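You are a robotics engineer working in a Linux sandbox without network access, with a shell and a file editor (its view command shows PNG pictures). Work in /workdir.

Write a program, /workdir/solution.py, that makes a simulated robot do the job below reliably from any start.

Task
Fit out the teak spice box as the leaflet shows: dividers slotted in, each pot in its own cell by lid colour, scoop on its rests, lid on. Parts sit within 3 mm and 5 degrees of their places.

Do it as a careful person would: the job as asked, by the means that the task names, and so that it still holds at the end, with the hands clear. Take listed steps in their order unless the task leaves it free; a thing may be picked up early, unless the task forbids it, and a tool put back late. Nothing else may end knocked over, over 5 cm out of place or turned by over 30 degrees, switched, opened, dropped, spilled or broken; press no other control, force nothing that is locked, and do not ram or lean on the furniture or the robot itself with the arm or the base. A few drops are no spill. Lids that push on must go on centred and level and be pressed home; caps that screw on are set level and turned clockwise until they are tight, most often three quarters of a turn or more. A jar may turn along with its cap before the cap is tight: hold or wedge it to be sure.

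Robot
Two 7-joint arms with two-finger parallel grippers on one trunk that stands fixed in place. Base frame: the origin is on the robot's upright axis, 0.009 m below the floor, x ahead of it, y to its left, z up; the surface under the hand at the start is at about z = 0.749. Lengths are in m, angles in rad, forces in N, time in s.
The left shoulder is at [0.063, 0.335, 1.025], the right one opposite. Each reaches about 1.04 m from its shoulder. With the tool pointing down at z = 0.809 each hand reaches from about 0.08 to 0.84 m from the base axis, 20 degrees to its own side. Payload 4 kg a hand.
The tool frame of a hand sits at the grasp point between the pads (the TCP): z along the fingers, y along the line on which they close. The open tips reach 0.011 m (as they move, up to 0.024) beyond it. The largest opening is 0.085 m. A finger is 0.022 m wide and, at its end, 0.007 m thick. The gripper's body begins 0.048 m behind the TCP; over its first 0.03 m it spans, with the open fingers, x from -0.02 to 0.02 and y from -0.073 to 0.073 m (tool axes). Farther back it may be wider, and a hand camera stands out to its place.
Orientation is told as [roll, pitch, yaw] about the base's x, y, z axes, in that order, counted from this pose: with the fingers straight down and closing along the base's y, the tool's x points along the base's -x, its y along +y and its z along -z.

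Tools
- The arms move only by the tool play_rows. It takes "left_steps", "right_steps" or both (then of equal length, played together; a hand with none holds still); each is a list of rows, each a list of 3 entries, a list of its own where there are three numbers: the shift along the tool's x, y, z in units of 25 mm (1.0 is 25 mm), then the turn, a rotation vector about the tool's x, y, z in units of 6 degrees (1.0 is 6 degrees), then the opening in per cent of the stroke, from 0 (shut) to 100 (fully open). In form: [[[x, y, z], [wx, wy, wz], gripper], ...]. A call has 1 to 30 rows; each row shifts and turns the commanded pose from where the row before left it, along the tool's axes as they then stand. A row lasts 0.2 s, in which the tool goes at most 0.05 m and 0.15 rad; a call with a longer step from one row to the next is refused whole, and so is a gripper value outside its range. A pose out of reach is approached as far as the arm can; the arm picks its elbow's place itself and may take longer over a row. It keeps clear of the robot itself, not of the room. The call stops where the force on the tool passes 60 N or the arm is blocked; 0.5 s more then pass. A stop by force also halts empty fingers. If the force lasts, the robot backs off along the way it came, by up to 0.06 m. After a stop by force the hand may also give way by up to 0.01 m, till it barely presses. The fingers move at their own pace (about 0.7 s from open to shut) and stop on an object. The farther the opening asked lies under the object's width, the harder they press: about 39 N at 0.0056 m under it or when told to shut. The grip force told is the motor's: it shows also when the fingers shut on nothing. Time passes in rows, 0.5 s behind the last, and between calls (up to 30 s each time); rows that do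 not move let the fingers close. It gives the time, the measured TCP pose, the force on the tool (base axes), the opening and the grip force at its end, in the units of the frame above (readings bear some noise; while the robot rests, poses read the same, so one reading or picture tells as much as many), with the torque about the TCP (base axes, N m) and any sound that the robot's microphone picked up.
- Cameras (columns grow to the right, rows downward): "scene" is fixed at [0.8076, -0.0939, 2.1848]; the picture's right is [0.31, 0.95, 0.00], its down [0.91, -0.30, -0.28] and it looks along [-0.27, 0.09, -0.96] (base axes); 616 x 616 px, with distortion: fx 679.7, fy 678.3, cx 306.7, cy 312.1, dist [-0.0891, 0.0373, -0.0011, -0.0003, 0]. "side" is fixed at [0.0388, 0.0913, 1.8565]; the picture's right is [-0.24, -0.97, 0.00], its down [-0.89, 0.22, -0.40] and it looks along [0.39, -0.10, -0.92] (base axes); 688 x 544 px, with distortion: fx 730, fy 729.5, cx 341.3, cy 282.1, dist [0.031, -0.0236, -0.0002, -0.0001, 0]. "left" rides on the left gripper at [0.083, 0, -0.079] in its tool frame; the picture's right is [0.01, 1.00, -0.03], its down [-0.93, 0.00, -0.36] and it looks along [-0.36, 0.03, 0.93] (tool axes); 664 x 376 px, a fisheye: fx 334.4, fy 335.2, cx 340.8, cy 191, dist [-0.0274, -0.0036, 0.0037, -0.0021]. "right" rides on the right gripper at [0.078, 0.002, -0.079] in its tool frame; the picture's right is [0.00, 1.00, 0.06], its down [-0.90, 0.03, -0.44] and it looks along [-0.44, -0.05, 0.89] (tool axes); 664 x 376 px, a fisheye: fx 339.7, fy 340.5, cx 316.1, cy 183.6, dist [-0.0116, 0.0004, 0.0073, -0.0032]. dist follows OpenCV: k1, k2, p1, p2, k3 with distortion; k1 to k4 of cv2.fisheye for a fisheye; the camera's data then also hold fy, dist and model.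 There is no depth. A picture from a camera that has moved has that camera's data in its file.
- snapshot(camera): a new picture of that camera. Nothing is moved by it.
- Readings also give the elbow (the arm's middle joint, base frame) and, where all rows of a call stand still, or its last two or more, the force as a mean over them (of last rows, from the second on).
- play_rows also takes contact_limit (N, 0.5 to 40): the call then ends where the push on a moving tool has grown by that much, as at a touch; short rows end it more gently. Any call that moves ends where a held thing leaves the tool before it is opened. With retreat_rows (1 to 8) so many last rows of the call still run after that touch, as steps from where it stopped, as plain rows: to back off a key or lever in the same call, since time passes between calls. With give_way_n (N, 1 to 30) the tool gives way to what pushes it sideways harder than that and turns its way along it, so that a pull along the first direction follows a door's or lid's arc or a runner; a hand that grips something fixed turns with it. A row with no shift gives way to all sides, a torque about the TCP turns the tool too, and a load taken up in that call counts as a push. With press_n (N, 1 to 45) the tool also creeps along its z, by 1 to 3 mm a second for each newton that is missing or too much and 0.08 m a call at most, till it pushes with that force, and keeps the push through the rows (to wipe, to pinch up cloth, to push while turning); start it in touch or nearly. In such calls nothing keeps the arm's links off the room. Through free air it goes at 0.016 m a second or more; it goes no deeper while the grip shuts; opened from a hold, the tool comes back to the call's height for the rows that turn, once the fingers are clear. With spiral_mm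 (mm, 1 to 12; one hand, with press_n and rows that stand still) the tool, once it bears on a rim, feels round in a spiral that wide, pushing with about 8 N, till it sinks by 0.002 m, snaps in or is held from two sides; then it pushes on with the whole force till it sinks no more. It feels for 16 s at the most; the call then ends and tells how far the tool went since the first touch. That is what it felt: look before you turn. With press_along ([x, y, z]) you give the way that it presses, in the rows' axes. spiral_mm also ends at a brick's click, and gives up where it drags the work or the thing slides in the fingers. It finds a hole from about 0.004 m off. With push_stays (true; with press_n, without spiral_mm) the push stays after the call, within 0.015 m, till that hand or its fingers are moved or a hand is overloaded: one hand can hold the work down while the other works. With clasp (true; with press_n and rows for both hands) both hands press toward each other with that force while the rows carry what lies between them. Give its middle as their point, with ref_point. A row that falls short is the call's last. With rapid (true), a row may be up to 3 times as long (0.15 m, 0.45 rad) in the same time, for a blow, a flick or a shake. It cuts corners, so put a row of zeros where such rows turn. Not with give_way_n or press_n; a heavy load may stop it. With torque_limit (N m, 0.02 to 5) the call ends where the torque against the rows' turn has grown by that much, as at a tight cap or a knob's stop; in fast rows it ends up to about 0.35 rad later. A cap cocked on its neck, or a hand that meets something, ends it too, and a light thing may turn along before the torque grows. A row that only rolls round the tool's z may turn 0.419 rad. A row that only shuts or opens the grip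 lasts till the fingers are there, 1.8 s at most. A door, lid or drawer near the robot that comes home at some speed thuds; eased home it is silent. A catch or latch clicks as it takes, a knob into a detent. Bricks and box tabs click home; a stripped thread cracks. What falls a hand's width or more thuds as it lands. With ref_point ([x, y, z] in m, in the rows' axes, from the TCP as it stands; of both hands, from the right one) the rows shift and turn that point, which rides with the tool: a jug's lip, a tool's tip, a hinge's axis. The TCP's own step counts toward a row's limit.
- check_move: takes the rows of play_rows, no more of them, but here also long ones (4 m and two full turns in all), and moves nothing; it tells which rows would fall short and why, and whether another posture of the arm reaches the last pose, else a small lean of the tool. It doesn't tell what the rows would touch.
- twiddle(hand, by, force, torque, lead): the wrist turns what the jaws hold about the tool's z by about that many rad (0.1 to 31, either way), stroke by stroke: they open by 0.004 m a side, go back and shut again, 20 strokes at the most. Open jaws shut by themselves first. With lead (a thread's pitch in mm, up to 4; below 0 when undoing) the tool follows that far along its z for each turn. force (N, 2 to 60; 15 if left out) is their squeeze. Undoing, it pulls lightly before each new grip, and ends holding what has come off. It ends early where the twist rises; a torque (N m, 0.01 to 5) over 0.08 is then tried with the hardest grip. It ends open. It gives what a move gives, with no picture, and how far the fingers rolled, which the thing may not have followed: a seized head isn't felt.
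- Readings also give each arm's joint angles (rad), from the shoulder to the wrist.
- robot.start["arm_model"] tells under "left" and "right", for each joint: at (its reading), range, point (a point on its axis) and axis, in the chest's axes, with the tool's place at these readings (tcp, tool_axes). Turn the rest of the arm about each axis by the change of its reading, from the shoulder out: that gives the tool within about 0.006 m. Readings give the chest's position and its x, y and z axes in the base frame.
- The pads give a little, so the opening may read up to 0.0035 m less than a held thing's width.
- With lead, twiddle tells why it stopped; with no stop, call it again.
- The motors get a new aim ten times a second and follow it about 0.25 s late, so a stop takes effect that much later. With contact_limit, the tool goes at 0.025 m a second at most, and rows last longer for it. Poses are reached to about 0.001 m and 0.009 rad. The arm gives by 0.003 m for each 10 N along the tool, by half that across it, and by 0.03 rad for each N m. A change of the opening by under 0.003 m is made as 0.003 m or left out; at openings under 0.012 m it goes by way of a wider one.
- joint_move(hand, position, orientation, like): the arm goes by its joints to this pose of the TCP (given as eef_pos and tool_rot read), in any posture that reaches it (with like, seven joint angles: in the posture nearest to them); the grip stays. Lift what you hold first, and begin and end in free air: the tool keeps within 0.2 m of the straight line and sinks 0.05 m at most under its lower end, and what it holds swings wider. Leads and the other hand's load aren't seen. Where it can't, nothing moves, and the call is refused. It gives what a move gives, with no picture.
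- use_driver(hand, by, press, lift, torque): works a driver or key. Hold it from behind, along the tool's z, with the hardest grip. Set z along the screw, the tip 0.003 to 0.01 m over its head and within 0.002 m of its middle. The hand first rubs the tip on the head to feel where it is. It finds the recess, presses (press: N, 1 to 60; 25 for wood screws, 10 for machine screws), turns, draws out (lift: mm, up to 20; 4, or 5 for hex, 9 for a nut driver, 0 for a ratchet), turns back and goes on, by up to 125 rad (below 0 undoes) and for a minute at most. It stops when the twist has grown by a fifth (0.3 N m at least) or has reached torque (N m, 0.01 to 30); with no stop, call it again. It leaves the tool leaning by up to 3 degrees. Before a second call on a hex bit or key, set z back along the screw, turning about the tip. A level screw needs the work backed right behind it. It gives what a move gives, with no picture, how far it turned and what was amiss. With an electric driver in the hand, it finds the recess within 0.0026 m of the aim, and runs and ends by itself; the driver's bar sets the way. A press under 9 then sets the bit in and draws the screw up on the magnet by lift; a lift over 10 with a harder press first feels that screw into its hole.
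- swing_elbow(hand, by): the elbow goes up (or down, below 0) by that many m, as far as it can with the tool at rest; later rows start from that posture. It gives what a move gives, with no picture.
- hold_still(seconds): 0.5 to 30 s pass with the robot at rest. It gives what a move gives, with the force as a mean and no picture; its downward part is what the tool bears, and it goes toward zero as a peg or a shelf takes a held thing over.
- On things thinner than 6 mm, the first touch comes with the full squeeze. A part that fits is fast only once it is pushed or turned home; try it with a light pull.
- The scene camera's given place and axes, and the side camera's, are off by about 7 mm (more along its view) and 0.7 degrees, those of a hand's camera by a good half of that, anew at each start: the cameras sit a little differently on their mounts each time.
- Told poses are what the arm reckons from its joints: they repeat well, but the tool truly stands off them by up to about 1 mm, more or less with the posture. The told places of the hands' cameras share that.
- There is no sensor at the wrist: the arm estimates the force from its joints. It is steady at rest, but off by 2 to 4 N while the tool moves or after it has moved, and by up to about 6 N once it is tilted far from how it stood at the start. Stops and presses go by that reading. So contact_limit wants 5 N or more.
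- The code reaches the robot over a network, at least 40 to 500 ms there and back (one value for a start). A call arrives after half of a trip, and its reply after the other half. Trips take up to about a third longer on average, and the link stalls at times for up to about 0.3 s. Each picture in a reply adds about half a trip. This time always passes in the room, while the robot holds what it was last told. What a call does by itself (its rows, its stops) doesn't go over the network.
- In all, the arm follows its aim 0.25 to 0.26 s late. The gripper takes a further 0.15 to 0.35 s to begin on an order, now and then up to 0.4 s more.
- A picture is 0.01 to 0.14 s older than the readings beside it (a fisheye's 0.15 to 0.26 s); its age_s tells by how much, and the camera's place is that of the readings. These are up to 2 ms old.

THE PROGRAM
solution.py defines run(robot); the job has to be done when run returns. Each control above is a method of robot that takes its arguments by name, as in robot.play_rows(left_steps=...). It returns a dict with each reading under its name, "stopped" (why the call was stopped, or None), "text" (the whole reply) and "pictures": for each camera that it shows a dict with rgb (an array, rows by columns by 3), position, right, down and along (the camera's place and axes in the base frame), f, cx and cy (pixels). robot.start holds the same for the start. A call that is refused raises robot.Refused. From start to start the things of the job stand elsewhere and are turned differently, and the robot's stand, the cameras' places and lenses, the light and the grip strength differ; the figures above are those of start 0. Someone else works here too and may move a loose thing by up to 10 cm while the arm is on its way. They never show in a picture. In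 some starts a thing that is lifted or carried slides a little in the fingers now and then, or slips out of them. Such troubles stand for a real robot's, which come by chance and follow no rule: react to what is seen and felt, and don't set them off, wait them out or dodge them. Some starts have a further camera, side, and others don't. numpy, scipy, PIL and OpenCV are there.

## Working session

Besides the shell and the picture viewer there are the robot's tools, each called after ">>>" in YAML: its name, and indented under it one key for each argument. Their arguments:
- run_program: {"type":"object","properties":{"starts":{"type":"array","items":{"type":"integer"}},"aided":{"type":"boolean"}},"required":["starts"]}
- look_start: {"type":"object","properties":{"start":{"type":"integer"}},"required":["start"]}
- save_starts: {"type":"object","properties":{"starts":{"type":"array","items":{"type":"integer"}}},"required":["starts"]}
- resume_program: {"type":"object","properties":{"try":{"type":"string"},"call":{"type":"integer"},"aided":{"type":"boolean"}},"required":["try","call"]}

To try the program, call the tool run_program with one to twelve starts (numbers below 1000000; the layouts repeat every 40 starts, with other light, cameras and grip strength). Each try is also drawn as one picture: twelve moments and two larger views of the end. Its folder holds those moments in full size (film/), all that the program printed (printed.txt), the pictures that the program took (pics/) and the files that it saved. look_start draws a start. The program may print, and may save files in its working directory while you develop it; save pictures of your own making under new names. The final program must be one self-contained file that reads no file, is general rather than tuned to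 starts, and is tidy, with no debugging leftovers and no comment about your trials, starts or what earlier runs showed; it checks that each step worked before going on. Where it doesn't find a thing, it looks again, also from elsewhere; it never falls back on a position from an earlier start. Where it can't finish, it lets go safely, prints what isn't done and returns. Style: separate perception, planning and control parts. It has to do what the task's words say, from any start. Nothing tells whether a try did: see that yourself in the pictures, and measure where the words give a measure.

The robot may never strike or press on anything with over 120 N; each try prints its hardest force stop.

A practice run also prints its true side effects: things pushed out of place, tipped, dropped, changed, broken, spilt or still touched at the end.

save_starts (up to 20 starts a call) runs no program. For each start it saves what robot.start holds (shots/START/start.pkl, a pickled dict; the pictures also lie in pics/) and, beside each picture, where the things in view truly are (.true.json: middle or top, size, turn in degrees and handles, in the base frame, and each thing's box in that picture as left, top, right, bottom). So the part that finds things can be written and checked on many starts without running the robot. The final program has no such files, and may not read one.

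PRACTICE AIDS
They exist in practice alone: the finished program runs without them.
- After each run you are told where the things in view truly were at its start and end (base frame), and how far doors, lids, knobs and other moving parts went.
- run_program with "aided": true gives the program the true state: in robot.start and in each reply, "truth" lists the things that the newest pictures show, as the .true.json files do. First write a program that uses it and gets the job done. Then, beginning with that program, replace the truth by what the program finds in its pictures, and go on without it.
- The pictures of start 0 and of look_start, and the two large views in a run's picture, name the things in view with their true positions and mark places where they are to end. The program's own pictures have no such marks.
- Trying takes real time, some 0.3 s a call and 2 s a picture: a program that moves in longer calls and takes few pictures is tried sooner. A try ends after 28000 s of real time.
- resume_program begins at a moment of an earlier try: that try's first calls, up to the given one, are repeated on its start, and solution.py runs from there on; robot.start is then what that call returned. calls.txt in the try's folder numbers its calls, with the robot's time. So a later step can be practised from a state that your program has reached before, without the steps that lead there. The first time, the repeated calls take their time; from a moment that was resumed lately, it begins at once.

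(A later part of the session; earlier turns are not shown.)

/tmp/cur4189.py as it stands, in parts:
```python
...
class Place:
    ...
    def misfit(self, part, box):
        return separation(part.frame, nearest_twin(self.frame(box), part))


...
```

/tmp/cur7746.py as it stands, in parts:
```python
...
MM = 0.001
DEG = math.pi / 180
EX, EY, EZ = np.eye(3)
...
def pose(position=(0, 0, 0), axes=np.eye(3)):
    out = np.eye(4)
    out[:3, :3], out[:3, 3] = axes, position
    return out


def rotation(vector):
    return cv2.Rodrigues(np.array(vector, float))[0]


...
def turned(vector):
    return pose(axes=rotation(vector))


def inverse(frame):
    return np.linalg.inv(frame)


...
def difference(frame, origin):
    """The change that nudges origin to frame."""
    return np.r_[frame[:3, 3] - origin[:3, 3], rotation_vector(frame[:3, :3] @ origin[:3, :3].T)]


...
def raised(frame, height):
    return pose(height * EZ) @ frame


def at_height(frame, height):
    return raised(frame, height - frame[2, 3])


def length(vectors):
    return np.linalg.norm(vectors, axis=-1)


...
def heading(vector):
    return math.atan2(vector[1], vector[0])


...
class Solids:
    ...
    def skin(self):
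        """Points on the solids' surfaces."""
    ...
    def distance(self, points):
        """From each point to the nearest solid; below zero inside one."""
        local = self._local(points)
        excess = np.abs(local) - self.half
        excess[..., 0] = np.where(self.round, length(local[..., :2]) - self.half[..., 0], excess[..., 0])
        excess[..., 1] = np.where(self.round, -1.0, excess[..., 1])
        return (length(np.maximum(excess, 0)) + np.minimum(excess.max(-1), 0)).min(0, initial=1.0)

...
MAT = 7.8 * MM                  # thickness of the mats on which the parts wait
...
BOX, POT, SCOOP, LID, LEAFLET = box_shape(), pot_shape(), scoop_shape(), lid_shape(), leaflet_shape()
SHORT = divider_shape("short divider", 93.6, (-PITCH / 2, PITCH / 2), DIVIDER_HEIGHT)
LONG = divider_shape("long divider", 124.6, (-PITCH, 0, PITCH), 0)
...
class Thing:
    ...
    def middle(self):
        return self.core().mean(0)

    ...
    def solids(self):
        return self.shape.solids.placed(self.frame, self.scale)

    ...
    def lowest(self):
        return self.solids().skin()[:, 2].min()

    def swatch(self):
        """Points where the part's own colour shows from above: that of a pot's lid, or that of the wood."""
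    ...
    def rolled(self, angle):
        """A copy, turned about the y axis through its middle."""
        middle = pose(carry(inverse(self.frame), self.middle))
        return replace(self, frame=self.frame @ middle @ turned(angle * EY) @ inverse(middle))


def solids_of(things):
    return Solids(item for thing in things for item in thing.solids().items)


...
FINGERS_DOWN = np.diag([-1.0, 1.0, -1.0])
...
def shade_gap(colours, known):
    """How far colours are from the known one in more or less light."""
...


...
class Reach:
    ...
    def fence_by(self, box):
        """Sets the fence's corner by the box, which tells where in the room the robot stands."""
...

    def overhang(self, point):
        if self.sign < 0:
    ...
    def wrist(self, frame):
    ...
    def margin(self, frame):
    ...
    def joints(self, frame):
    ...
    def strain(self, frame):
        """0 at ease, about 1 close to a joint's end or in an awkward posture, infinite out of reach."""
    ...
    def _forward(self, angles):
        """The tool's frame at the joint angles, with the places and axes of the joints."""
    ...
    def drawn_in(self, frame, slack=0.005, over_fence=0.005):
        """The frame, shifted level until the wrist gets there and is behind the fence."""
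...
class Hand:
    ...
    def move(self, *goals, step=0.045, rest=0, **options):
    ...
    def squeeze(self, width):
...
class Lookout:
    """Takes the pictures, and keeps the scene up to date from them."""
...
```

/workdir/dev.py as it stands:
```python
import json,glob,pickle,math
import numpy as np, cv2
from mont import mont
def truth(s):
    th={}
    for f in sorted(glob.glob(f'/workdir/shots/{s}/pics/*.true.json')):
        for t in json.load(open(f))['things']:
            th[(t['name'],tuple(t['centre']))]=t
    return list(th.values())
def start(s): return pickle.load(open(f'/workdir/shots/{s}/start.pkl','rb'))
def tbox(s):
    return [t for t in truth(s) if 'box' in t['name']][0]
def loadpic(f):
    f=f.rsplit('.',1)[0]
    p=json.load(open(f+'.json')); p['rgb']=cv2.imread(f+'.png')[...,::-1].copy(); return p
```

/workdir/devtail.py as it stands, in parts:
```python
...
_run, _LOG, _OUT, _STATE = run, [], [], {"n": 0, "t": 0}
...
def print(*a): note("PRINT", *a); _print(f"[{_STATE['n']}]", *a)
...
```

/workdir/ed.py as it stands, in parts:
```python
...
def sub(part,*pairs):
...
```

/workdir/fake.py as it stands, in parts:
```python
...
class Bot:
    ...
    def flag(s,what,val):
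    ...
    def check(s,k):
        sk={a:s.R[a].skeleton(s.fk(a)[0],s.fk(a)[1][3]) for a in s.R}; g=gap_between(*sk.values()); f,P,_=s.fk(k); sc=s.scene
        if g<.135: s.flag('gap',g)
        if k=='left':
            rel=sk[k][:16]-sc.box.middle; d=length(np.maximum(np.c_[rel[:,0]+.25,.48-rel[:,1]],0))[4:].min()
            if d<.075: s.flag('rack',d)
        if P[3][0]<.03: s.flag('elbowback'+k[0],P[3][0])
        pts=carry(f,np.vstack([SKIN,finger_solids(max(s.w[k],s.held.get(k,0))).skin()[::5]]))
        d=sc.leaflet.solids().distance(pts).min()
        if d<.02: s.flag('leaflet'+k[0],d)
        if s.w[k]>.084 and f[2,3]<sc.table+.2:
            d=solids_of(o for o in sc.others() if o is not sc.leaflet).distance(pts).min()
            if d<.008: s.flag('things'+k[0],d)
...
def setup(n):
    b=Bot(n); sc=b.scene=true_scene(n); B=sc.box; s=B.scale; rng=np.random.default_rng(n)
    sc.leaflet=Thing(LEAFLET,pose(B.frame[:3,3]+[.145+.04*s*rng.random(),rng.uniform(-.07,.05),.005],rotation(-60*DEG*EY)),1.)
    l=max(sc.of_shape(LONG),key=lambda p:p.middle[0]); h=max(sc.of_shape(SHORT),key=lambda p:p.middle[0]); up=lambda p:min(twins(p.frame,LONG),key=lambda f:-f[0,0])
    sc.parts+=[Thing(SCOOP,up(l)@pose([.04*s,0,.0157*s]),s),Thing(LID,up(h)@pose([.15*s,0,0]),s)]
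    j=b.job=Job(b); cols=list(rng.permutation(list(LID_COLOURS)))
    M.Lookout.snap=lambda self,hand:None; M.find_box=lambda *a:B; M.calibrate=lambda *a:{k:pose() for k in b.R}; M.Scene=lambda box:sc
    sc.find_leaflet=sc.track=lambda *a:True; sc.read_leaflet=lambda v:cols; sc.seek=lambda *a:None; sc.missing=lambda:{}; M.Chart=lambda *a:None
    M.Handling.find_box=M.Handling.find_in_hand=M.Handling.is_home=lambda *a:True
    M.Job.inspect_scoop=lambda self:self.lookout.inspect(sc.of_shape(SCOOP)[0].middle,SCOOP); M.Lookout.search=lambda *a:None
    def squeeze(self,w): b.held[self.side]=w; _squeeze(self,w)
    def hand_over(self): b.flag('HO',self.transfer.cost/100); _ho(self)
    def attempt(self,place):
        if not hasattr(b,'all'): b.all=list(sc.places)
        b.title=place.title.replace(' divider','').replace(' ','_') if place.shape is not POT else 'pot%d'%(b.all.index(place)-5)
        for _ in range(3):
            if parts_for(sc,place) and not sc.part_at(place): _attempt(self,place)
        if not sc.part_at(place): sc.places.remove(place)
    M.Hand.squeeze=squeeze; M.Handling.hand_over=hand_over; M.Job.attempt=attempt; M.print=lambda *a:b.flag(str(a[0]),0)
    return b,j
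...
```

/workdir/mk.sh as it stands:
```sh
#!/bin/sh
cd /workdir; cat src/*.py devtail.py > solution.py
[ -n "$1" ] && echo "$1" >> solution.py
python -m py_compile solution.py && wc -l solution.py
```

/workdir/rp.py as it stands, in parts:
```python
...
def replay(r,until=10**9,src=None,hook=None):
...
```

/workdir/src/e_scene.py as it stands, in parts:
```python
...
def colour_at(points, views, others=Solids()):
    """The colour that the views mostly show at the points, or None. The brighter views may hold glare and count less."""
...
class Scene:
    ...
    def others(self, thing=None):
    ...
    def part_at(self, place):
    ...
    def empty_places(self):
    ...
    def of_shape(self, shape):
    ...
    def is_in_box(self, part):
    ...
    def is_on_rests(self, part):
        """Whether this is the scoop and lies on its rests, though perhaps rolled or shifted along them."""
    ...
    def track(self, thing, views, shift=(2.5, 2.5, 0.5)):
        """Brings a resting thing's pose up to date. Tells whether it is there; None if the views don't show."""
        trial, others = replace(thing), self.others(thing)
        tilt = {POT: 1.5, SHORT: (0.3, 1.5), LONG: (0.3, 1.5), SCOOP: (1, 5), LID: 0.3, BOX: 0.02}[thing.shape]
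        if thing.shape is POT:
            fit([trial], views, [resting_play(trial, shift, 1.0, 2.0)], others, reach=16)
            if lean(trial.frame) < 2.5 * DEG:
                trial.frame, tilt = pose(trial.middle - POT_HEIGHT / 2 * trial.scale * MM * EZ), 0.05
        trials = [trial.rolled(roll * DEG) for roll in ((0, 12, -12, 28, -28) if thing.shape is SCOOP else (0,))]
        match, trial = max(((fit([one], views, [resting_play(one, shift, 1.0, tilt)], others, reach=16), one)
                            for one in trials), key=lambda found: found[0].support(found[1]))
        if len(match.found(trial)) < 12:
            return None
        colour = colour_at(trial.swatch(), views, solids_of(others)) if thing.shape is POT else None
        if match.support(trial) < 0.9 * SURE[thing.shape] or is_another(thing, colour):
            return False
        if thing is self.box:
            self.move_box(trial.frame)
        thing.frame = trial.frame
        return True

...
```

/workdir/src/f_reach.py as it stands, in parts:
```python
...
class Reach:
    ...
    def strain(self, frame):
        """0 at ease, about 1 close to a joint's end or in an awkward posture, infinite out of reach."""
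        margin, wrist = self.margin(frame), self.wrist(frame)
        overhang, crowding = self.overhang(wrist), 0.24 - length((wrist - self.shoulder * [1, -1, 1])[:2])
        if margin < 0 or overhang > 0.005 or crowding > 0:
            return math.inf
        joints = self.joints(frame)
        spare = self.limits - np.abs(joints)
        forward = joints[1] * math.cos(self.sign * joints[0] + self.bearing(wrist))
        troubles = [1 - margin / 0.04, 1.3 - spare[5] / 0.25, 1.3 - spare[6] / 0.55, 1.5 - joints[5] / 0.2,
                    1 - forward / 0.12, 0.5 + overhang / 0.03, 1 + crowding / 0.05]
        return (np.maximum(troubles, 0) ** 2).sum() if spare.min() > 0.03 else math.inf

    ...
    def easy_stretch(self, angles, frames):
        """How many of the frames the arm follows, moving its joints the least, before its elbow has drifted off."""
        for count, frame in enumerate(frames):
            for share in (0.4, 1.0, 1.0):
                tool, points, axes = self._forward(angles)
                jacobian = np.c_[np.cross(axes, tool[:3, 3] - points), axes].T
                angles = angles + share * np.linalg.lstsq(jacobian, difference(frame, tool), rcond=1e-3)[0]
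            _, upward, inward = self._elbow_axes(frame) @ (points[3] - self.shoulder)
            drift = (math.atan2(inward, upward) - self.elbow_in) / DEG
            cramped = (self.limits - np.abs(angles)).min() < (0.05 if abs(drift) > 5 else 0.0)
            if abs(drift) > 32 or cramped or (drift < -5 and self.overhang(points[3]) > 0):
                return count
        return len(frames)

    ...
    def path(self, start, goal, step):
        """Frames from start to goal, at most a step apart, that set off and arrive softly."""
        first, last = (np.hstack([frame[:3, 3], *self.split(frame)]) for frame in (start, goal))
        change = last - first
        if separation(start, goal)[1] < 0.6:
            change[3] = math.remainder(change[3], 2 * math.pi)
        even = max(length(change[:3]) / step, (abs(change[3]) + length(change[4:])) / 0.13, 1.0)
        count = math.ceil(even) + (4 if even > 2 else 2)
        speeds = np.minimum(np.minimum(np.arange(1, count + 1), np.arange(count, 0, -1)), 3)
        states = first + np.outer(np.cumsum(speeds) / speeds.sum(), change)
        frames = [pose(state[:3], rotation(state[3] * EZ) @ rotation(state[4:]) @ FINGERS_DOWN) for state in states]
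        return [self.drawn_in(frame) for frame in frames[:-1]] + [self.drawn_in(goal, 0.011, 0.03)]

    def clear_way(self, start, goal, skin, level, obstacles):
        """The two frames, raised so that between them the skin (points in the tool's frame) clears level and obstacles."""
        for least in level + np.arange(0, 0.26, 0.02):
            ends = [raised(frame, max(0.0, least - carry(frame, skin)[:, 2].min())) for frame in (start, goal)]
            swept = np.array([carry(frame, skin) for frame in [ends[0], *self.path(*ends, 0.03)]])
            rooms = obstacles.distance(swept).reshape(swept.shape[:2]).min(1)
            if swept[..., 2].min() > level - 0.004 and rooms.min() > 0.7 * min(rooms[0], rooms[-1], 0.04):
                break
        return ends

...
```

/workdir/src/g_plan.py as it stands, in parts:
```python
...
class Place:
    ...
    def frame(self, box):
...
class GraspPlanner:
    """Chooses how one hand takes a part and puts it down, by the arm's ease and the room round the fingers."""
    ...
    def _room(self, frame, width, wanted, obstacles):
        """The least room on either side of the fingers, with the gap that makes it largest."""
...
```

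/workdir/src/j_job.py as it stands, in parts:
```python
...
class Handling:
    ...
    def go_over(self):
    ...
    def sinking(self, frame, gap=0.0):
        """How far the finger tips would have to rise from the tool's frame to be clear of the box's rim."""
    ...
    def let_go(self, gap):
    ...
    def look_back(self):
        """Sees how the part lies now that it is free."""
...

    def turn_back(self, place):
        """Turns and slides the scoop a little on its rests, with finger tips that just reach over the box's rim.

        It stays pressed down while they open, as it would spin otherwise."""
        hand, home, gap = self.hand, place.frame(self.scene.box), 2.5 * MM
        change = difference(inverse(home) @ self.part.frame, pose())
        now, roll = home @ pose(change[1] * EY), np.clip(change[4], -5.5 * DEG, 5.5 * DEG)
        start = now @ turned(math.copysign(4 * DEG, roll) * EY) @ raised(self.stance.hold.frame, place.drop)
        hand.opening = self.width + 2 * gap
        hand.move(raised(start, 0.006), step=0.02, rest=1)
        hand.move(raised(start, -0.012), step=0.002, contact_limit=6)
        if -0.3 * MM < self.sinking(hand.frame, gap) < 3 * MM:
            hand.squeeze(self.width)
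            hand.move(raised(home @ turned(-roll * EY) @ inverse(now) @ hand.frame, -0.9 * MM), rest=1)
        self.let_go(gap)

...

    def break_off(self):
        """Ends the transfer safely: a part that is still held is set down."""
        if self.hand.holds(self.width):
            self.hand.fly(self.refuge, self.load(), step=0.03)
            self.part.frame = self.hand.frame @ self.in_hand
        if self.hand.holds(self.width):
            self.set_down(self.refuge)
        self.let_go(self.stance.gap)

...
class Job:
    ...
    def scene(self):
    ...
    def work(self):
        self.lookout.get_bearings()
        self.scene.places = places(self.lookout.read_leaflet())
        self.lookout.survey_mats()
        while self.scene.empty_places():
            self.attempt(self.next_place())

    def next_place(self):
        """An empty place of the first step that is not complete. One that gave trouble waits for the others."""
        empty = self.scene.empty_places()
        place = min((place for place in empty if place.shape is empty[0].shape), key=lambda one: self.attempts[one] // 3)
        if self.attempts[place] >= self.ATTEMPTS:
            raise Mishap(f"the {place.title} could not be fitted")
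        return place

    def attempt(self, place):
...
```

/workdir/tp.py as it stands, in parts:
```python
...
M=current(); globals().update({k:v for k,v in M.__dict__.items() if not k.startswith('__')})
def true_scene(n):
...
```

```bash
cd /workdir && cat ed.py && cat tp.py | head -40 && python - <<'E'
from ed import sub
sub('f','''        overhang, crowding = self.overhang(wrist), 0.24 - length((wrist - self.shoulder * [1, -1, 1])[:2])
''','''        overhang, other_shoulder = self.overhang(wrist), self.shoulder * [1, -1, 1]
        crowding = max(0.24 - length((wrist - other_shoulder)[:2]), 0.19 - length(wrist[:2]))
''','''            cramped = (self.limits - np.abs(angles)).min() < (0.05 if abs(drift) > 5 else 0.0)
''','''            spare = (self.limits - np.abs(angles)).min()
            cramped = min(spare, angles[5]) < 0 or (abs(drift) > 5 and (spare < 0.05 or angles[5] < 0.25))
''',('''        states = first + np.outer''','''        return [self.drawn_in(frame) for'''),
'''        shares = np.cumsum(speeds) / speeds.sum()
        frames = [pose(state[:3], rotation(state[3] * EZ) @ rotation(state[4:]) @ FINGERS_DOWN)
                  for state in first + np.outer(shares, change)]
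        if even > 4 and self._hardship(frames) > 1:
            arc = self._arc(start, goal, shares)
            frames = arc if self._hardship(arc) + 1 < self._hardship(frames) else frames
''','''    def clear_way(''','''    def _hardship(self, frames):
        return sum(min(self.strain(frame), 3) for frame in frames[::2])

    def _arc(self, start, goal, shares):
        """The frames at these shares of a way on which all joints turn evenly, lifted where that way sags."""
        first, last = self.joints(start), self.joints(goal)
        frames = [self._forward(first + share * (last - first))[0] for share in shares]
        heights = start[2, 3] + shares * (goal - start)[2, 3]
        return [at_height(frame, max(frame[2, 3], height)) for frame, height in zip(frames, heights)]

    def clear_way(''')
sub('j',('''    def turn_back(''','''    def break_off('''),'''    def misfit(self, place):
        """How far the scoop is shifted along its rests, and how far it is rolled."""
        return difference(inverse(place.frame(self.scene.box)) @ self.part.frame, pose())[1::3]

    def turn_back(self, place, shift, roll, aside):
        """Slides and turns the scoop a little on its rests, with finger tips that just reach over the box's rim.

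        It stays pressed down while they open, as it would spin otherwise."""
        hand, home, gap = self.hand, place.frame(self.scene.box) @ pose(aside * EX), 2.5 * MM
        now, hold = home @ pose(shift * EY), raised(self.stance.hold.frame, place.drop)
        start = now @ turned(math.copysign(4 * DEG, roll) * EY) @ hold
        hand.opening = self.width + 2 * gap
        hand.move(raised(start, 0.006), step=0.02, rest=1)
        hand.move(raised(start, -0.012), step=0.002, contact_limit=6)
        if -0.3 * MM < self.sinking(hand.frame, gap) < 3 * MM:
            hand.squeeze(self.width)
            hand.move(raised(home @ turned(-roll * EY) @ inverse(now) @ hand.frame, -0.9 * MM), rest=1)
        self.let_go(gap)

    def set_right(self, place):
        """Sets right a scoop that has rolled as it came down on its rests.

        Let go beside the middle of their notches, it rolls on. So what a turn misses corrects the aim of the next."""
        self.go_over()
        aside = 0.0
        for _ in range(12):
            if self.scene.is_on_rests(self.part) and not self.scene.part_at(place):
                shift, roll = self.misfit(place)
                turn = np.clip(roll, -5.5 * DEG, 5.5 * DEG)
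                self.turn_back(place, shift, turn, aside)
                self.look_back()
                missed = math.remainder(self.misfit(place)[1] - roll + turn, 2 * math.pi)
                aside = np.clip(aside + missed * self.width / 4, -1.3 * MM, 1.3 * MM)

''','''        while self.scene.empty_places():
            self.attempt(self.next_place())
''','''        while self.pending():
            self.attempt(self.next_place())

    def pending(self):
        """The places still to be filled. A scoop that stays rolled on its rests does not hold up the lid for ever."""
        resting = any(map(self.scene.is_on_rests, self.scene.parts))
        return [place for place in self.scene.empty_places()
                if not (place.shape is SCOOP and resting and self.attempts[place] > 3)]
''',('''        """An empty place of the first step''','''        if self.attempts[place] >= self.ATT'''),'''        """A place of the first step that is not complete. One that gave trouble waits for the others."""
        pending = self.pending()
        step = [place for place in pending if place.shape is pending[0].shape]
        place = min(step, key=lambda one: self.attempts[one] // 3)
''')
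E
for r in 120:430:475 122:412:448 138:240:275 136:270:300; do IFS=: read s a b <<<$r; echo == $s; grep -v "   fit" runs/024_start$s/notes.txt | awk -F'[][ ]' -v a=$a -v b=$b '$2>=a && $2<=b' | grep -E "False|lose|add |PRINT|take cost|STOP|RESULT" | cut -c1-210; done
```

```text
import glob
def sub(part,*pairs):
    p=glob.glob(f'/workdir/src/{part}_*.py')[0] if len(part)==1 else '/workdir/'+part; s=open(p).read()
    for a,b in zip(pairs[::2],pairs[1::2]):
        if isinstance(a,tuple):
            assert s.count(a[0])==1,(part,a[0],s.count(a[0])); i=s.index(a[0]); j=s.index(a[1],i+1) if a[1] else len(s); s=s[:i]+b+s[j:]
        else:
            assert s.count(a)==1,(part,a,s.count(a)); s=s.replace(a,b)
    open(p,'w').write(s)
"""plans all transfers on true layouts"""
from dump import *
import time
from dev import truth,start
np.set_printoptions(precision=2,suppress=True,linewidth=200)
M=current(); globals().update({k:v for k,v in M.__dict__.items() if not k.startswith('__')})
def true_scene(n):
    T=truth(n); b=[t for t in T if 'box' in t['name']][0]; s=b['size'][0]/0.28
    sc=Scene(Thing(BOX,pose([*b['centre'][:2],b['foot_top_z'][0]],rotation((b['yaw']+90)*DEG*EZ)),s))
    for t in T:
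        sh=POT if 'pot' in t['name'] else SHORT if 'short' in t['name'] else LONG if 'long' in t['name'] else SCOOP if 'scoop' in t['name'] else LID if 'lid' in t['name'] else None
        if sh: sc.parts.append(Thing(sh,pose([*t['centre'][:2],sc.table+MAT+(.0155*s if sh is SCOOP else 0)],rotation((t['yaw']-90)*DEG*EZ)),s))
    for p,c in zip(sc.of_shape(POT),LID_COLOURS): p.label=c
    return sc
class R: pass
def job_for(n):
    r=R(); r.start=start(n); j=Job(r); j.lookout.scene=true_scene(n)
    for h in j.hands.values(): h.reach.fence_by(j.scene.box)
    j.scene.places=places(list(np.random.default_rng(n).permutation(list(LID_COLOURS)))); return j
== 120
[446 963s]   RESULT brown pot [-0.34  0.74 -1.17  0.01 -0.14  0.  ]
[452 978s] track orange False pot sup 0.75 0.74/77 0.74/93 moved [0. 0. 0. 0. 0. 0.]
[452 978s] lose pot orange
[452 978s] PRINT scoop: a pot is not seen in its cell
[473 1051s] add pot 0.76 (np.float64(0.74), 273, 0.0) [ 538.7 -117.2  787.7] lean 1.1 x [ 1.   -0.01  0.01] z [-0.01 -0.01  1.  ] orange [253.46 133.86  54.75]
[473 1051s]   RESULT scoop None
== 122
[421 941s] STOP stopped in row 20 (left hand): the force on the tool changed by as much as was asked; the commanded pose now lies on the row's line, as far along as t [('left', [1.1, -0.4, 0.5])]
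[426 946s]   RESULT brown pot [-1.22  1.15 -0.86 -0.1  -0.05 -0.  ]
[431 961s] track orange False pot sup 0.81 0.83/60 0.77/93 moved [0. 0. 0. 0. 0. 0.]
[431 961s] lose pot orange
[431 961s] PRINT scoop: a pot is not seen in its cell
[446 1022s] add pot 0.76 (np.float64(0.74), 273, 0.0) [467.5 -95.5 788.2] lean 0.2 x [ 1.   -0.01  0.  ] z [-0. -0.  1.] orange [247.83 130.89  43.1 ]
[446 1022s]   RESULT scoop None
== 138
[248 526s] track yellow False pot sup 0.66 0.56/72 0.72/90 moved [0. 0. 0. 0. 0. 0.]
[248 526s] PRINT yellow pot: it is not seen in its place
[248 526s] lose pot yellow
[266 588s] add pot 0.57 (np.float64(0.67), 268, 1.0) [701.6  71.2 788.5] lean 0.9 x [1. 0. 0.] z [-0.    0.02  1.  ] yellow [251.96 246.25 102.98]
[266 588s]   RESULT yellow pot [ 0.87 -1.93 -0.25 -1.03 -0.11  0.  ]
[270 612s] take cost 0.47: left cost 0.08 gap 9.0 yaw -195 tilt 20 hold [ 5.67  0.   71.38] -> left cost 0.06 gap 6.0 yaw -223 tilt 20 hold [ 5.67  0.   71.38] 
== 136
[273 635s]   RESULT orange pot [ 0.49 -0.95 -0.42  0.02 -0.01  0.  ]
[276 642s] take cost 0.46: left cost 0.07 gap 12.0 yaw -195 tilt 20 hold [ 5.83  0.   67.42] -> left cost 0.06 gap 6.0 yaw -215 tilt 20 hold [ 5.83  0.   67.42] 
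[279 650s] STOP stopped in row 13 (left hand): the force on the tool changed by as much as was asked; the commanded pose now lies on the row's line, as far along as t [('left', [0.2, 0.0, 0.6])]
[282 655s] PRINT purple pot: the fingers met something on their way down
[282 655s] lose pot purple
[291 681s] track brown False pot sup 0.25 0.24/97 0.25/97 0.23/99 0.28/99 moved [0. 0. 0. 0. 0. 0.]
[291 681s] lose pot brown
[297 716s] add pot 0.81 (np.float64(0.79), 288, 0.0) [668.4 288.8 773.6] lean 0.4 x [ 1.   -0.    0.01] z [-0.01 -0.    1.  ] purple [119.    82.43 153.09]
[297 716s] add pot 0.73 (np.float64(0.71), 284, 0.0) [655.3 233.5 773.7] lean 0.6 x [ 1.  0. -0.] z [0.   0.01 1.  ] brown [144.9  108.89  87.62]
[297 716s]   RESULT purple pot None
[300 738s] take cost 0.67: left cost 0.28 gap 12.0 yaw -255 tilt 20 hold [ 5.83  0.   67.42] -> left cost 0.06 gap 6.0 yaw -215 tilt 20 hold [ 5.83  0.   67.42] 
```

```bash
cd /workdir && grep -n "def shade_gap" -A12 src/*.py | cut -d- -f3- ; grep -E "add pot" runs/024_start136/notes.txt | awk '{$4="";$5="";$6="";$7="";$8=""; print}' | sed 's/x \[.*\] \([a-z]*\) \[/\1 [/' | cut -c1-110; python tl.py 024/136 276 283 | cut -c1-110; cat > ex4.py <<'E'
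import sys
from rp import *
def hook(M):
    f=M.is_another
    def g(pot,colour):
        if colour is not None and M.shade_gap(colour,pot.colour)>30:
            o=min((M.shade_gap(colour,p.colour),p.label) for p in M.job.scene.of_shape(M.POT) if p.label!=pot.label)
            print(M._STATE['n'],pot.label,np.round(pot.colour),np.round(colour),round(M.shade_gap(colour,pot.colour)),round(o[0]),o[1],flush=True)
        return f(pot,colour)
    M.is_another=g
replay(sys.argv[1],int(sys.argv[2]),hook=hook)
E
python ex4.py 024/120 452 & python ex4.py 024/138 250; wait
```

```text
src/d_fit.py:149:def shade_gap(colours, known):
    """How far colours are from the known one in more or less light."""
    known = np.asarray(known, np.float32)
    return length(colours - np.clip(colours @ known / (known @ known), 0.55, 1.3)[..., None] * known)


def likeness(colours, palette):
    """From 1 for a colour of the palette to 0 for one that is far from all of them."""
    return np.clip(1.4 - np.min([shade_gap(colours, known) for known in palette], 0) / 30, 0, 1)


class Chart:
    """What views show on level planes round a centre, for sweeping a shape over them."""
[47 138s] add      [668.6 289.1 774.6] lean 1.4 purple [119. 82.43 153.09]
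[47 138s] add      [731.7 332.8 774.9] lean 0.0 yellow [250.2 208.99 57.82]
[47 138s] add      [571.5 183.4 775. ] lean 1.2 orange [243.31 150.47 105.55]
[47 138s] add      [739.9 196.3 774.8] lean 1.5 grey [157.97 158.13 150.84]
[47 138s] add      [731.7 261.4 774.7] lean 0.9 red [201.95 62.14 64.88]
[47 138s] add      [663.6 352.4 774.2] lean 0.7 black [64.65 63.11 58.82]
[47 138s] add      [591.7 255.1 774.7] lean 1.3 blue [ 70.95 107.81 166.63]
[47 138s] add      [661.8 205.3 774.8] lean 1.2 brown [144.9 108.89 87.62]
[47 138s] add      [576.9 395.7 774.2] lean 0.3 teal [ 61.19 147.51 133.63]
[47 138s] add      [593.3 318.3 774.6] lean 0.9 green [ 78.66 141.36 71.32]
[47 138s] add      [754.3 434.7 774.1] lean 0.7 pink [236.52 153.31 170.77]
[47 138s] add      [666.9 462.2 770.6] lean 14.3 white [235.6 232.96 212.51]
[297 716s] add      [668.4 288.8 773.6] lean 0.4 purple [119. 82.43 153.09]
[297 716s] add      [655.3 233.5 773.7] lean 0.6 brown [144.9 108.89 87.62]
276 snaps l 0
277 play_ l 6 644.6 [0.6618, 0.2899, 0.8816] 0.0612 [0.7, 0.5, -0.3] []
278 play_ l 5 646.4 [0.6624, 0.2903, 0.847] 0.0612 [-0.3, 0.3, 0.0] []
279 play_ l 13 650.1 [0.6629, 0.2908, 0.8164] 0.0612 [0.2, 0.0, 0.6] ["stopped in row 13 (left hand): the forc
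280 play_ l 2 651.3 [0.6629, 0.2907, 0.8165] 0.0612 [0.3, 0.0, 0.5] []
281 play_ l 7 653.5 [0.6631, 0.2905, 0.8465] 0.0612 [-1.0, 1.2, 0.4] []
282 play_ l 4 655.1 [0.6626, 0.2899, 0.8865] 0.0612 [0.4, 0.4, -1.4] []
283 play_ r 26 661.1 [0.7275, -0.3737, 1.3075] 0.0847 [1.1, -0.2, -0.5] []
206 red [254. 112.  93.] [254.  84.  66.] 34 80 brown
206 red [254. 112.  93.] [254.  84.  66.] 34 80 brown
248 yellow [255. 255. 175.] [254. 244.  86.] 77 47 orange
191 red [231.  54.  43.] [227.  74.  70.] 34 47 orange
452 blue [ 55.  96. 174.] [100. 131. 205.] 35 54 teal
452 orange [253. 134.  55.] [255. 176. 112.] 64 61 pink
```

```bash
cd /workdir && python - <<'E'
from ed import sub
sub('e','''        colour = colour_at(trial.swatch(), views, solids_of(others)) if thing.shape is POT else None
''','''        may_be_swapped = thing.shape is POT and not self.is_in_box(thing)
        colour = colour_at(trial.swatch(), views, solids_of(others)) if may_be_swapped else None
''')
sub('fake.py','''    j=b.job=Job(b);''','''    if os.environ.get('LIE'):
        sc.homes0=[replace(p) for p in sc.parts]; r2=np.random.default_rng(n+1000*int(os.environ['LIE']))
        keep=list(r2.choice(sc.of_shape(POT),4,replace=False))+sc.of_shape(LONG)[:1]+sc.of_shape(SHORT)[:1]; sc.parts=[p for p in sc.parts if p.shape is LID]
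        for p in keep:
            for _ in range(300):
                q=replace(p,frame=turned(r2.uniform(0,6.28)*EZ)@turned((180 if p.shape is POT and r2.random()<.1 else 90)*DEG*EY))
                xy=B.middle[:2]+[r2.uniform(-.2,.15),r2.uniform(.17,.5)*(-1 if p.shape is SHORT else 1)]
                q.frame=pose([*(xy-q.middle[:2]),sc.table+MAT-q.lowest()])@q.frame
                if solids_of(sc.others()).distance(q.solids().skin()).min()>.02: sc.parts.append(q); break
        M.Lookout.survey_mats=lambda self:setattr(sc,'homes',sc.homes0)
    j=b.job=Job(b);''','''        if P[3][0]<.03:''','''        if s.q[k][5]<.05: s.flag('flip'+k[0],s.q[k][5]/10)
        if length(P[5][:2])<.17: s.flag('body'+k[0],length(P[5][:2]))
        if P[3][0]<.03:''')
E
./mk.sh; (timeout 560 python fake.py 1 7 22 27 29 > /tmp/f1.txt 2>&1 &  LIE=1 timeout 560 python fake.py 29 10 22 1 7 > /tmp/f2.txt 2>&1; wait); cat /tmp/f1.txt /tmp/f2.txt | cut -c1-600
```

```text
2382 solution.py
1 [ 0.67 -0.08] t858 jm3 cpu36 start:rack57@3 start:gap134@3 left_short:rack68@59 lid:rack70@298
7 [0.57 0.03] t802 jm3 cpu65 
22 [0.53 0.02] t817 jm5 cpu45 
27 [0.6  0.01] t829 jm5 cpu46 start:rack17@3
29 [ 0.72 -0.03] t828 jm5 cpu43 pot2:rack63@147
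29 [ 0.72 -0.03] t517 jm10 cpu53 right_short:HO65@24 right_short:gap87@32 back_long:back long divider: there is no way to take it0@49 pot8:rack61@100 pot8:HO40@105 pot8:gap88@113 pot11:HO43@135 pot11:gap80@143
10 [ 0.63 -0.02] t664 jm4 cpu102 right_short:HO96@23 right_short:gap91@30 back_long:HO65@51 back_long:gap88@60 pot1:HO38@88 pot1:gap88@96 pot3:HO52@117 pot3:gap128@125 pot7:HO40@148 pot7:gap88@156 pot11:HO39@179 pot11:gap81@187
22 [0.53 0.02] t606 jm9 cpu126 right_short:HO64@28 right_short:gap88@37 back_long:HO64@62 back_long:gap88@69 pot1:HO38@111 pot1:gap87@119 pot3:HO41@143 pot3:gap88@151 pot5:shortl-8@169
1 [ 0.67 -0.08] t693 jm8 cpu108 start:rack57@3 start:gap134@3 right_short:HO143@24 right_short:gap89@32 back_long:HO77@58 back_long:gap87@66 pot2:HO38@89 pot2:gap85@96 pot5:HO43@117 pot5:rack71@118 pot5:gap77@127 pot8:HO37@149 pot8:gap81@159 pot11:HO36@180 pot11:gap82@189
7 [0.57 0.03] t509 jm4 cpu99 right_short:HO65@24 right_short:gap88@31 back_long:back long divider: there is no way to take it0@45 pot6:HO52@93 pot6:gap108@102 pot7:HO39@126 pot7:gap87@134
```

```bash
cd /workdir && cat > q.py <<'E'
from fake import *
os.environ['LIE']='1'
for n in (29,7):
    b,j=setup(n); sc=b.scene; p=sc.of_shape(LONG)[0]; sc.homes=sc.homes0
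    print(n,p.middle,heading(p.frame[:3,1])/DEG,sc.box.middle,[h.middle for h in sc.homes if h.shape is SCOOP])
    for s,h in j.hands.items():
        h.reach.fence_by(sc.box); g=GraspPlanner(sc,p,s,h.reach); T=[t for t in map(g.take,g.holds) if t.hold]
        print(s,len(T),[(round(t.cost,1),(t.hold.frame[:3,3]/MM).round()) for t in T][:6])
        for hd in [hd for hd in g.holds if (p.frame@hd.frame)[2,2]<-.99][:4]: f=p.frame@hd.frame; print('   ',hd.frame[:3,3]/MM,h.reach.strain(f),h.reach.strain(raised(f,.09)),h.reach.margin(f),h.reach.overhang(h.reach.wrist(f)),g._room(f,hd.width,.006,g.obstacles))
del os.environ['LIE']
for n in (27,32,12,36):
    S=start(n); B=true_scene(n).box.middle; print(n,'box',B,'el',np.array(S['left_elbow']),'tcp',np.array(S['left_eef_pos']),np.array(S['left_joint angles']))
E
sed -i 's/M.Scene=lambda box:sc$/M.Scene=lambda box:sc/' fake.py; python q.py
```

```text
29 [0.56 0.4  0.74] -15.623973929964587 [ 0.72 -0.03  0.74] [array([0.57, 0.3 , 0.75])]
right 0 []
    [-19.54   0.    13.34] inf inf -0.17121474739244225 -1.0 (-inf, 0.0)
    [-19.54   0.    13.34] inf inf -0.17121474739244225 -1.0 (-inf, 0.0)
    [-19.54   8.89  13.34] inf inf -0.17407965089010302 -1.0 (-inf, 0.0)
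    [-19.54   8.89  13.34] inf inf -0.17407965089010302 -1.0 (-inf, 0.0)
left 16 [(np.float64(1.0), array([-22.,  16.,  13.])), (np.float64(0.3), array([-22.,  16.,  13.])), (np.float64(0.9), array([-22.,  19.,  13.])), (np.float64(0.2), array([-22.,  19.,  13.])), (np.float64(1.0), array([-23.,  16.,  13.])), (np.float64(0.3), array([-23.,  16.,  13.]))]
    [-19.54   0.    13.34] inf inf 0.21555346953736976 0.016166405741602663 (-inf, 0.0)
    [-19.54   0.    13.34] inf inf 0.21555346953736976 0.016166405741602663 (-inf, 0.0)
    [-19.54   8.89  13.34] inf inf 0.20741977885579788 0.005207090774506484 (-inf, 0.0)
    [-19.54   8.89  13.34] inf inf 0.20741977885579788 0.005207090774506484 (-inf, 0.0)
7 [0.44 0.5  0.76] -141.7520554806666 [0.57 0.03 0.75] [array([0.45, 0.31, 0.77])]
right 0 []
    [-19.44   0.    13.55] inf inf -0.19236334443050418 -1.0 (-inf, 0.0)
    [-19.44   0.    13.55] inf inf -0.19236334443050418 -1.0 (-inf, 0.0)
    [-19.44   9.04  13.55] inf inf -0.18438886451341485 -1.0 (-inf, 0.0)
    [-19.44   9.04  13.55] inf inf -0.18438886451341485 -1.0 (-inf, 0.0)
left 0 []
    [-19.44   0.    13.55] inf inf 0.1592205130141196 0.028680522681003406 (-inf, 0.0)
    [-19.44   0.    13.55] inf inf 0.1592205130141196 0.028680522681003406 (-inf, 0.0)
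    [-19.44   9.04  13.55] inf inf 0.15057289744810415 0.03018292129659439 (-inf, 0.0)
    [-19.44   9.04  13.55] inf inf 0.15057289744810415 0.03018292129659439 (-inf, 0.0)
27 box [0.6  0.01 0.75] el [0.24 0.39 1.4 ] tcp [0.47 0.59 1.01] [-0.28  0.46  0.45  1.41 -0.2   1.32 -2.41]
32 box [ 0.68 -0.01  0.73] el [0.29 0.35 1.38] tcp [0.52 0.54 0.98] [-0.06  0.57  0.64  1.4  -0.34  1.28 -2.42]
12 box [ 0.59 -0.1   0.74] el [0.18 0.35 1.43] tcp [0.48 0.26 1.07] [-0.11  0.3  -0.39  1.44  0.11  1.42  2.87]
36 box [0.67 0.01 0.75] el [0.3  0.33 1.37] tcp [0.52 0.55 0.99] [ 0.02  0.59  0.82  1.38 -0.43  1.35 -2.34]
```

```bash
cd /workdir && cat src/a_geometry.py src/c_view.py; sed -n 1,59p src/b_shapes.py; awk 'length>120 {print FILENAME": "FNR": "length}' src/*.py
```

```text
import collections
import functools
import itertools
import math
from dataclasses import dataclass, field, replace

import cv2
import numpy as np
from scipy.ndimage import gaussian_filter1d
from scipy.optimize import linear_sum_assignment
from scipy.spatial.transform import Rotation

MM = 0.001
DEG = math.pi / 180
EX, EY, EZ = np.eye(3)


# ======================================================================================
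# Geometry: poses are 4 x 4 matrices
# ======================================================================================

def pose(position=(0, 0, 0), axes=np.eye(3)):
    out = np.eye(4)
    out[:3, :3], out[:3, 3] = axes, position
    return out


def rotation(vector):
    return cv2.Rodrigues(np.array(vector, float))[0]


def rotation_vector(matrix):
    return Rotation.from_matrix(matrix[:3, :3]).as_rotvec()


def turned(vector):
    return pose(axes=rotation(vector))


def inverse(frame):
    return np.linalg.inv(frame)


def carry(frame, points):
    return np.asarray(points, float) @ frame[:3, :3].T + frame[:3, 3]


def nudged(frame, change):
    """The frame shifted by change[:3] and turned about its origin by change[3:6], in outer axes."""
    return pose(frame[:3, 3] + change[:3], rotation(change[3:6]) @ frame[:3, :3])


def difference(frame, origin):
    """The change that nudges origin to frame."""
    return np.r_[frame[:3, 3] - origin[:3, 3], rotation_vector(frame[:3, :3] @ origin[:3, :3].T)]


def separation(first, second):
    change = difference(first, second)
    return length(change[:3]), length(change[3:])


def raised(frame, height):
    return pose(height * EZ) @ frame


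def at_height(frame, height):
    return raised(frame, height - frame[2, 3])


def length(vectors):
    return np.linalg.norm(vectors, axis=-1)


def unit(vectors):
    return vectors / (length(vectors)[..., None] + 1e-12)


def heading(vector):
    return math.atan2(vector[1], vector[0])


def lean(frame):
    return math.acos(np.clip(frame[2, 2], -1, 1))


def swing(source, target):
    """The shortest turn from one direction to another, as a rotation vector."""
    axis = np.cross(source, target)
    return unit(axis) * math.atan2(length(axis), np.dot(source, target))


class Solids:
    """Boxes and cylinders (round about their own z), each given as (pose, half sizes, round)."""

    def __init__(self, items=()):
        self.items = list(items)
        self.frames = np.array([item[0] for item in self.items]).reshape(-1, 4, 4)
        self.half = np.array([item[1] for item in self.items]).reshape(-1, 1, 3)
        self.round = np.array([item[2] for item in self.items], bool).reshape(-1, 1)

    def __add__(self, other):
        return Solids(self.items + other.items)

    def placed(self, frame, scale=1.0):
        return Solids((frame @ pose(own[:3, 3] * scale, own[:3, :3]), half * scale, is_round)
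                      for own, half, is_round in self.items)

    def near(self, point, radius):
        gaps = length(self.frames[:, :3, 3] - point) - length(self.half[:, 0])
        return Solids(itertools.compress(self.items, gaps < radius))

    def skin(self):
        """Points on the solids' surfaces."""
        found = []
        for frame, half, is_round in self.items:
            counts = np.clip(np.ceil(half / (2.5 * MM)), 2, 7).astype(int)
            grid = np.stack(np.meshgrid(*[np.linspace(-1, 1, count) for count in counts]), -1).reshape(-1, 3)
            grid = grid[np.abs(grid).max(1) == 1]
            if is_round:
                grid[:, :2] = unit(grid[:, :2]) * np.abs(grid[:, :2]).max(1, keepdims=True)
            found.append(carry(frame, grid * half))
        return np.vstack(found)

    def _local(self, points):
        return (np.reshape(points, (1, -1, 3)) - self.frames[:, None, :3, 3]) @ self.frames[:, :3, :3]

    def distance(self, points):
        """From each point to the nearest solid; below zero inside one."""
        local = self._local(points)
        excess = np.abs(local) - self.half
        excess[..., 0] = np.where(self.round, length(local[..., :2]) - self.half[..., 0], excess[..., 0])
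        excess[..., 1] = np.where(self.round, -1.0, excess[..., 1])
        return (length(np.maximum(excess, 0)) + np.minimum(excess.max(-1), 0)).min(0, initial=1.0)

    def hide(self, eye, points, margin):
        """Which points the solids, grown by the margin, hide from the eye."""
        start, half = self._local(eye), self.half + margin
        way = self._local(points) - start + 1e-12
        enter = (-np.sign(way) * half - start) / way
        leave = (np.sign(way) * half - start) / way
        square = (way[..., :2] ** 2).sum(-1)
        middle = -(way * start)[..., :2].sum(-1) / square
        spread = middle ** 2 - ((start[..., :2] ** 2).sum(-1) - half[..., 0] ** 2) / square
        spread = np.where(self.round, np.sqrt(np.maximum(spread, 0)), np.inf)
        enter = np.maximum(np.maximum(enter.max(-1), middle - spread), 0)
        leave = np.minimum(np.minimum(leave.min(-1), middle + spread), 1)
        return (enter < leave).any(0)


# ======================================================================================
# Perception: pictures
# ======================================================================================

def camera_frame(picture):
    left, _, right = np.linalg.svd(np.array([picture["right"], picture["down"], picture["along"]], float).T)
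    return pose(picture["position"], left @ right)


class View:
    """A picture with its camera's pose and lens, and the parts of the robot that stand in its way."""

    def __init__(self, picture, camera, blockers, correction):
        self.camera, self.blockers = camera, blockers
        self.rgb = np.asarray(picture["rgb"], np.float32)
        self.frame = camera_frame(picture) @ correction
        self.focal = np.array([picture["f"], picture.get("fy", picture["f"])])
        self.centre = np.array([picture["cx"], picture["cy"]])
        self.fisheye = picture.get("model") == "fisheye"
        self.distortion = np.array(picture.get("dist", np.zeros(5)))

    @property
    def eye(self):
        return self.frame[:3, 3]

    def lens(self, local):
        """Pixels of points given in the camera's own axes."""
        x, y, z = np.moveaxis(local, -1, 0)
        k = self.distortion
        if self.fisheye:
            radius = np.hypot(x, y) + 1e-12
            angle = np.arctan2(radius, z)
            gain = angle * np.polyval([k[3], k[2], k[1], k[0], 1], np.minimum(angle ** 2, 1.7)) / radius
            across, down = x * gain, y * gain
        else:
            x, y = x / np.maximum(z, 1e-3), y / np.maximum(z, 1e-3)
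            square = np.minimum(x * x + y * y, 1.0)
            gain = np.polyval([k[4], k[1], k[0], 1], square)
            across = x * gain + 2 * k[2] * x * y + k[3] * (square + 2 * x * x)
            down = y * gain + k[2] * (square + 2 * y * y) + 2 * k[3] * x * y
        return np.stack([across, down], -1) * self.focal + self.centre

    def pixels(self, points):
        return self.lens(carry(inverse(self.frame), points))

    def holds(self, pixels, border=5):
        inside = ((pixels > border) & (pixels < np.array(self.rgb.shape[1::-1]) - 1 - border)).all(-1)
        return inside & (length((pixels - self.centre) / self.focal) < 0.97)

    def sees(self, points, others=Solids()):
        return self.holds(self.pixels(points)) & ~(self.blockers + others).hide(self.eye, points, 0.5 * MM)

    def colours(self, pixels, interpolation=cv2.INTER_LINEAR):
        grid = np.atleast_3d(pixels.reshape(len(pixels), -1, 2)).astype(np.float32)
        found = cv2.remap(self.rgb, grid, None, interpolation, borderMode=cv2.BORDER_REPLICATE)
        return found.reshape(pixels.shape[:-1] + (3,))

    def flattened(self, points):
        """The picture laid on a grid of points, and where on the grid it tells something."""
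        pixels = self.pixels(points)
        coarse = points[::6, ::6]
        hidden = self.blockers.hide(self.eye, coarse, 3 * MM).reshape(coarse.shape[:2])
        hidden = hidden.repeat(6, 0).repeat(6, 1)[:points.shape[0], :points.shape[1]]
        return self.colours(pixels), self.holds(pixels) & ~hidden


# ======================================================================================
# Shapes of the parts (mm at scale 1; x away from the robot, y to its left, z up)
# ======================================================================================

PITCH = 62.0                    # from cell to cell
GRID_X = 16.45                  # middle of the cells
FLOOR, LEDGE, RIM = 10.9, 32.1, 43.0
TROUGH_X, SCOOP_AXIS_Z = -96.4, 44.2
POT_HEIGHT, POT_RADIUS, CAP_FOOT, CAP_RADIUS = 63.0, 26.0, 44.9, 20.25
DIVIDER_HEIGHT, DIVIDER_HALF = 30.0, 2.65
HANDLE_RADIUS, BOWL_RADIUS = 6.5, 11.15
LID_HEIGHT, KNOB_TOP, KNOB_RADIUS = 48.0, 73.5, 13.2
MAT = 7.8 * MM                  # thickness of the mats on which the parts wait
SIGNS = (1, -1)
ALONG_Y = turned(-90 * DEG * EX)


@dataclass(eq=False)
class Shape:
    kind: str
    solids: Solids
    edges: np.ndarray           # rows of (middle, half extent) of short pieces of edge
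    core: np.ndarray            # a line of such pieces through its inside
    barrels: list = field(default_factory=list)     # (pose, radius, from, to, pieces) of round sides

    def edges_from(self, eye):
        """The edges, with the outlines that the round sides show to this eye."""
        found = [self.edges]
        for frame, radius, low, high, pieces in self.barrels:
            local = carry(inverse(frame), eye) / MM
            spread = math.acos(min(1.0, radius / (length(local[:2]) + 1e-9)))
            for sign in SIGNS if spread > 0.5 else ():
                foot = rotation((heading(local) + sign * spread) * EZ)[:, 0] * radius
                found.append(line(carry(frame, foot + low * EZ), carry(frame, foot + high * EZ), pieces))
        return np.vstack(found)


def block(xs, ys, zs):
    low, high = np.array([xs, ys, zs], float).T * MM
    return pose((low + high) / 2), np.abs(high - low) / 2, False


def drum(radius, low, high, frame=np.eye(4)):
    return frame @ pose((low + high) / 2 * MM * EZ), np.array([radius, radius, (high - low) / 2]) * MM, True


def line(start, end, pieces):
    start, span = np.multiply(start, MM), np.subtract(end, start) * MM
    shares = (np.arange(pieces)[:, None] + 0.5) / pieces
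    return np.c_[start + span * shares, np.tile(0.35 * span / pieces, (pieces, 1))]


def ring(radius, height, pieces):
    angles = np.arange(pieces) * 2 * math.pi / pieces
    spokes = np.c_[np.cos(angles), np.sin(angles), 0 * angles] * radius
    return np.c_[spokes + height * EZ, np.cross(EZ, spokes) * 0.09] * MM

src/b_shapes.py: 76: 121
src/e_scene.py: 108: 121
src/e_scene.py: 334: 123
src/f_reach.py: 166: 123
src/f_reach.py: 210: 123
src/g_plan.py: 194: 121
src/g_plan.py: 224: 122
src/g_plan.py: 242: 123
src/g_plan.py: 322: 121
src/i_look.py: 149: 121
```

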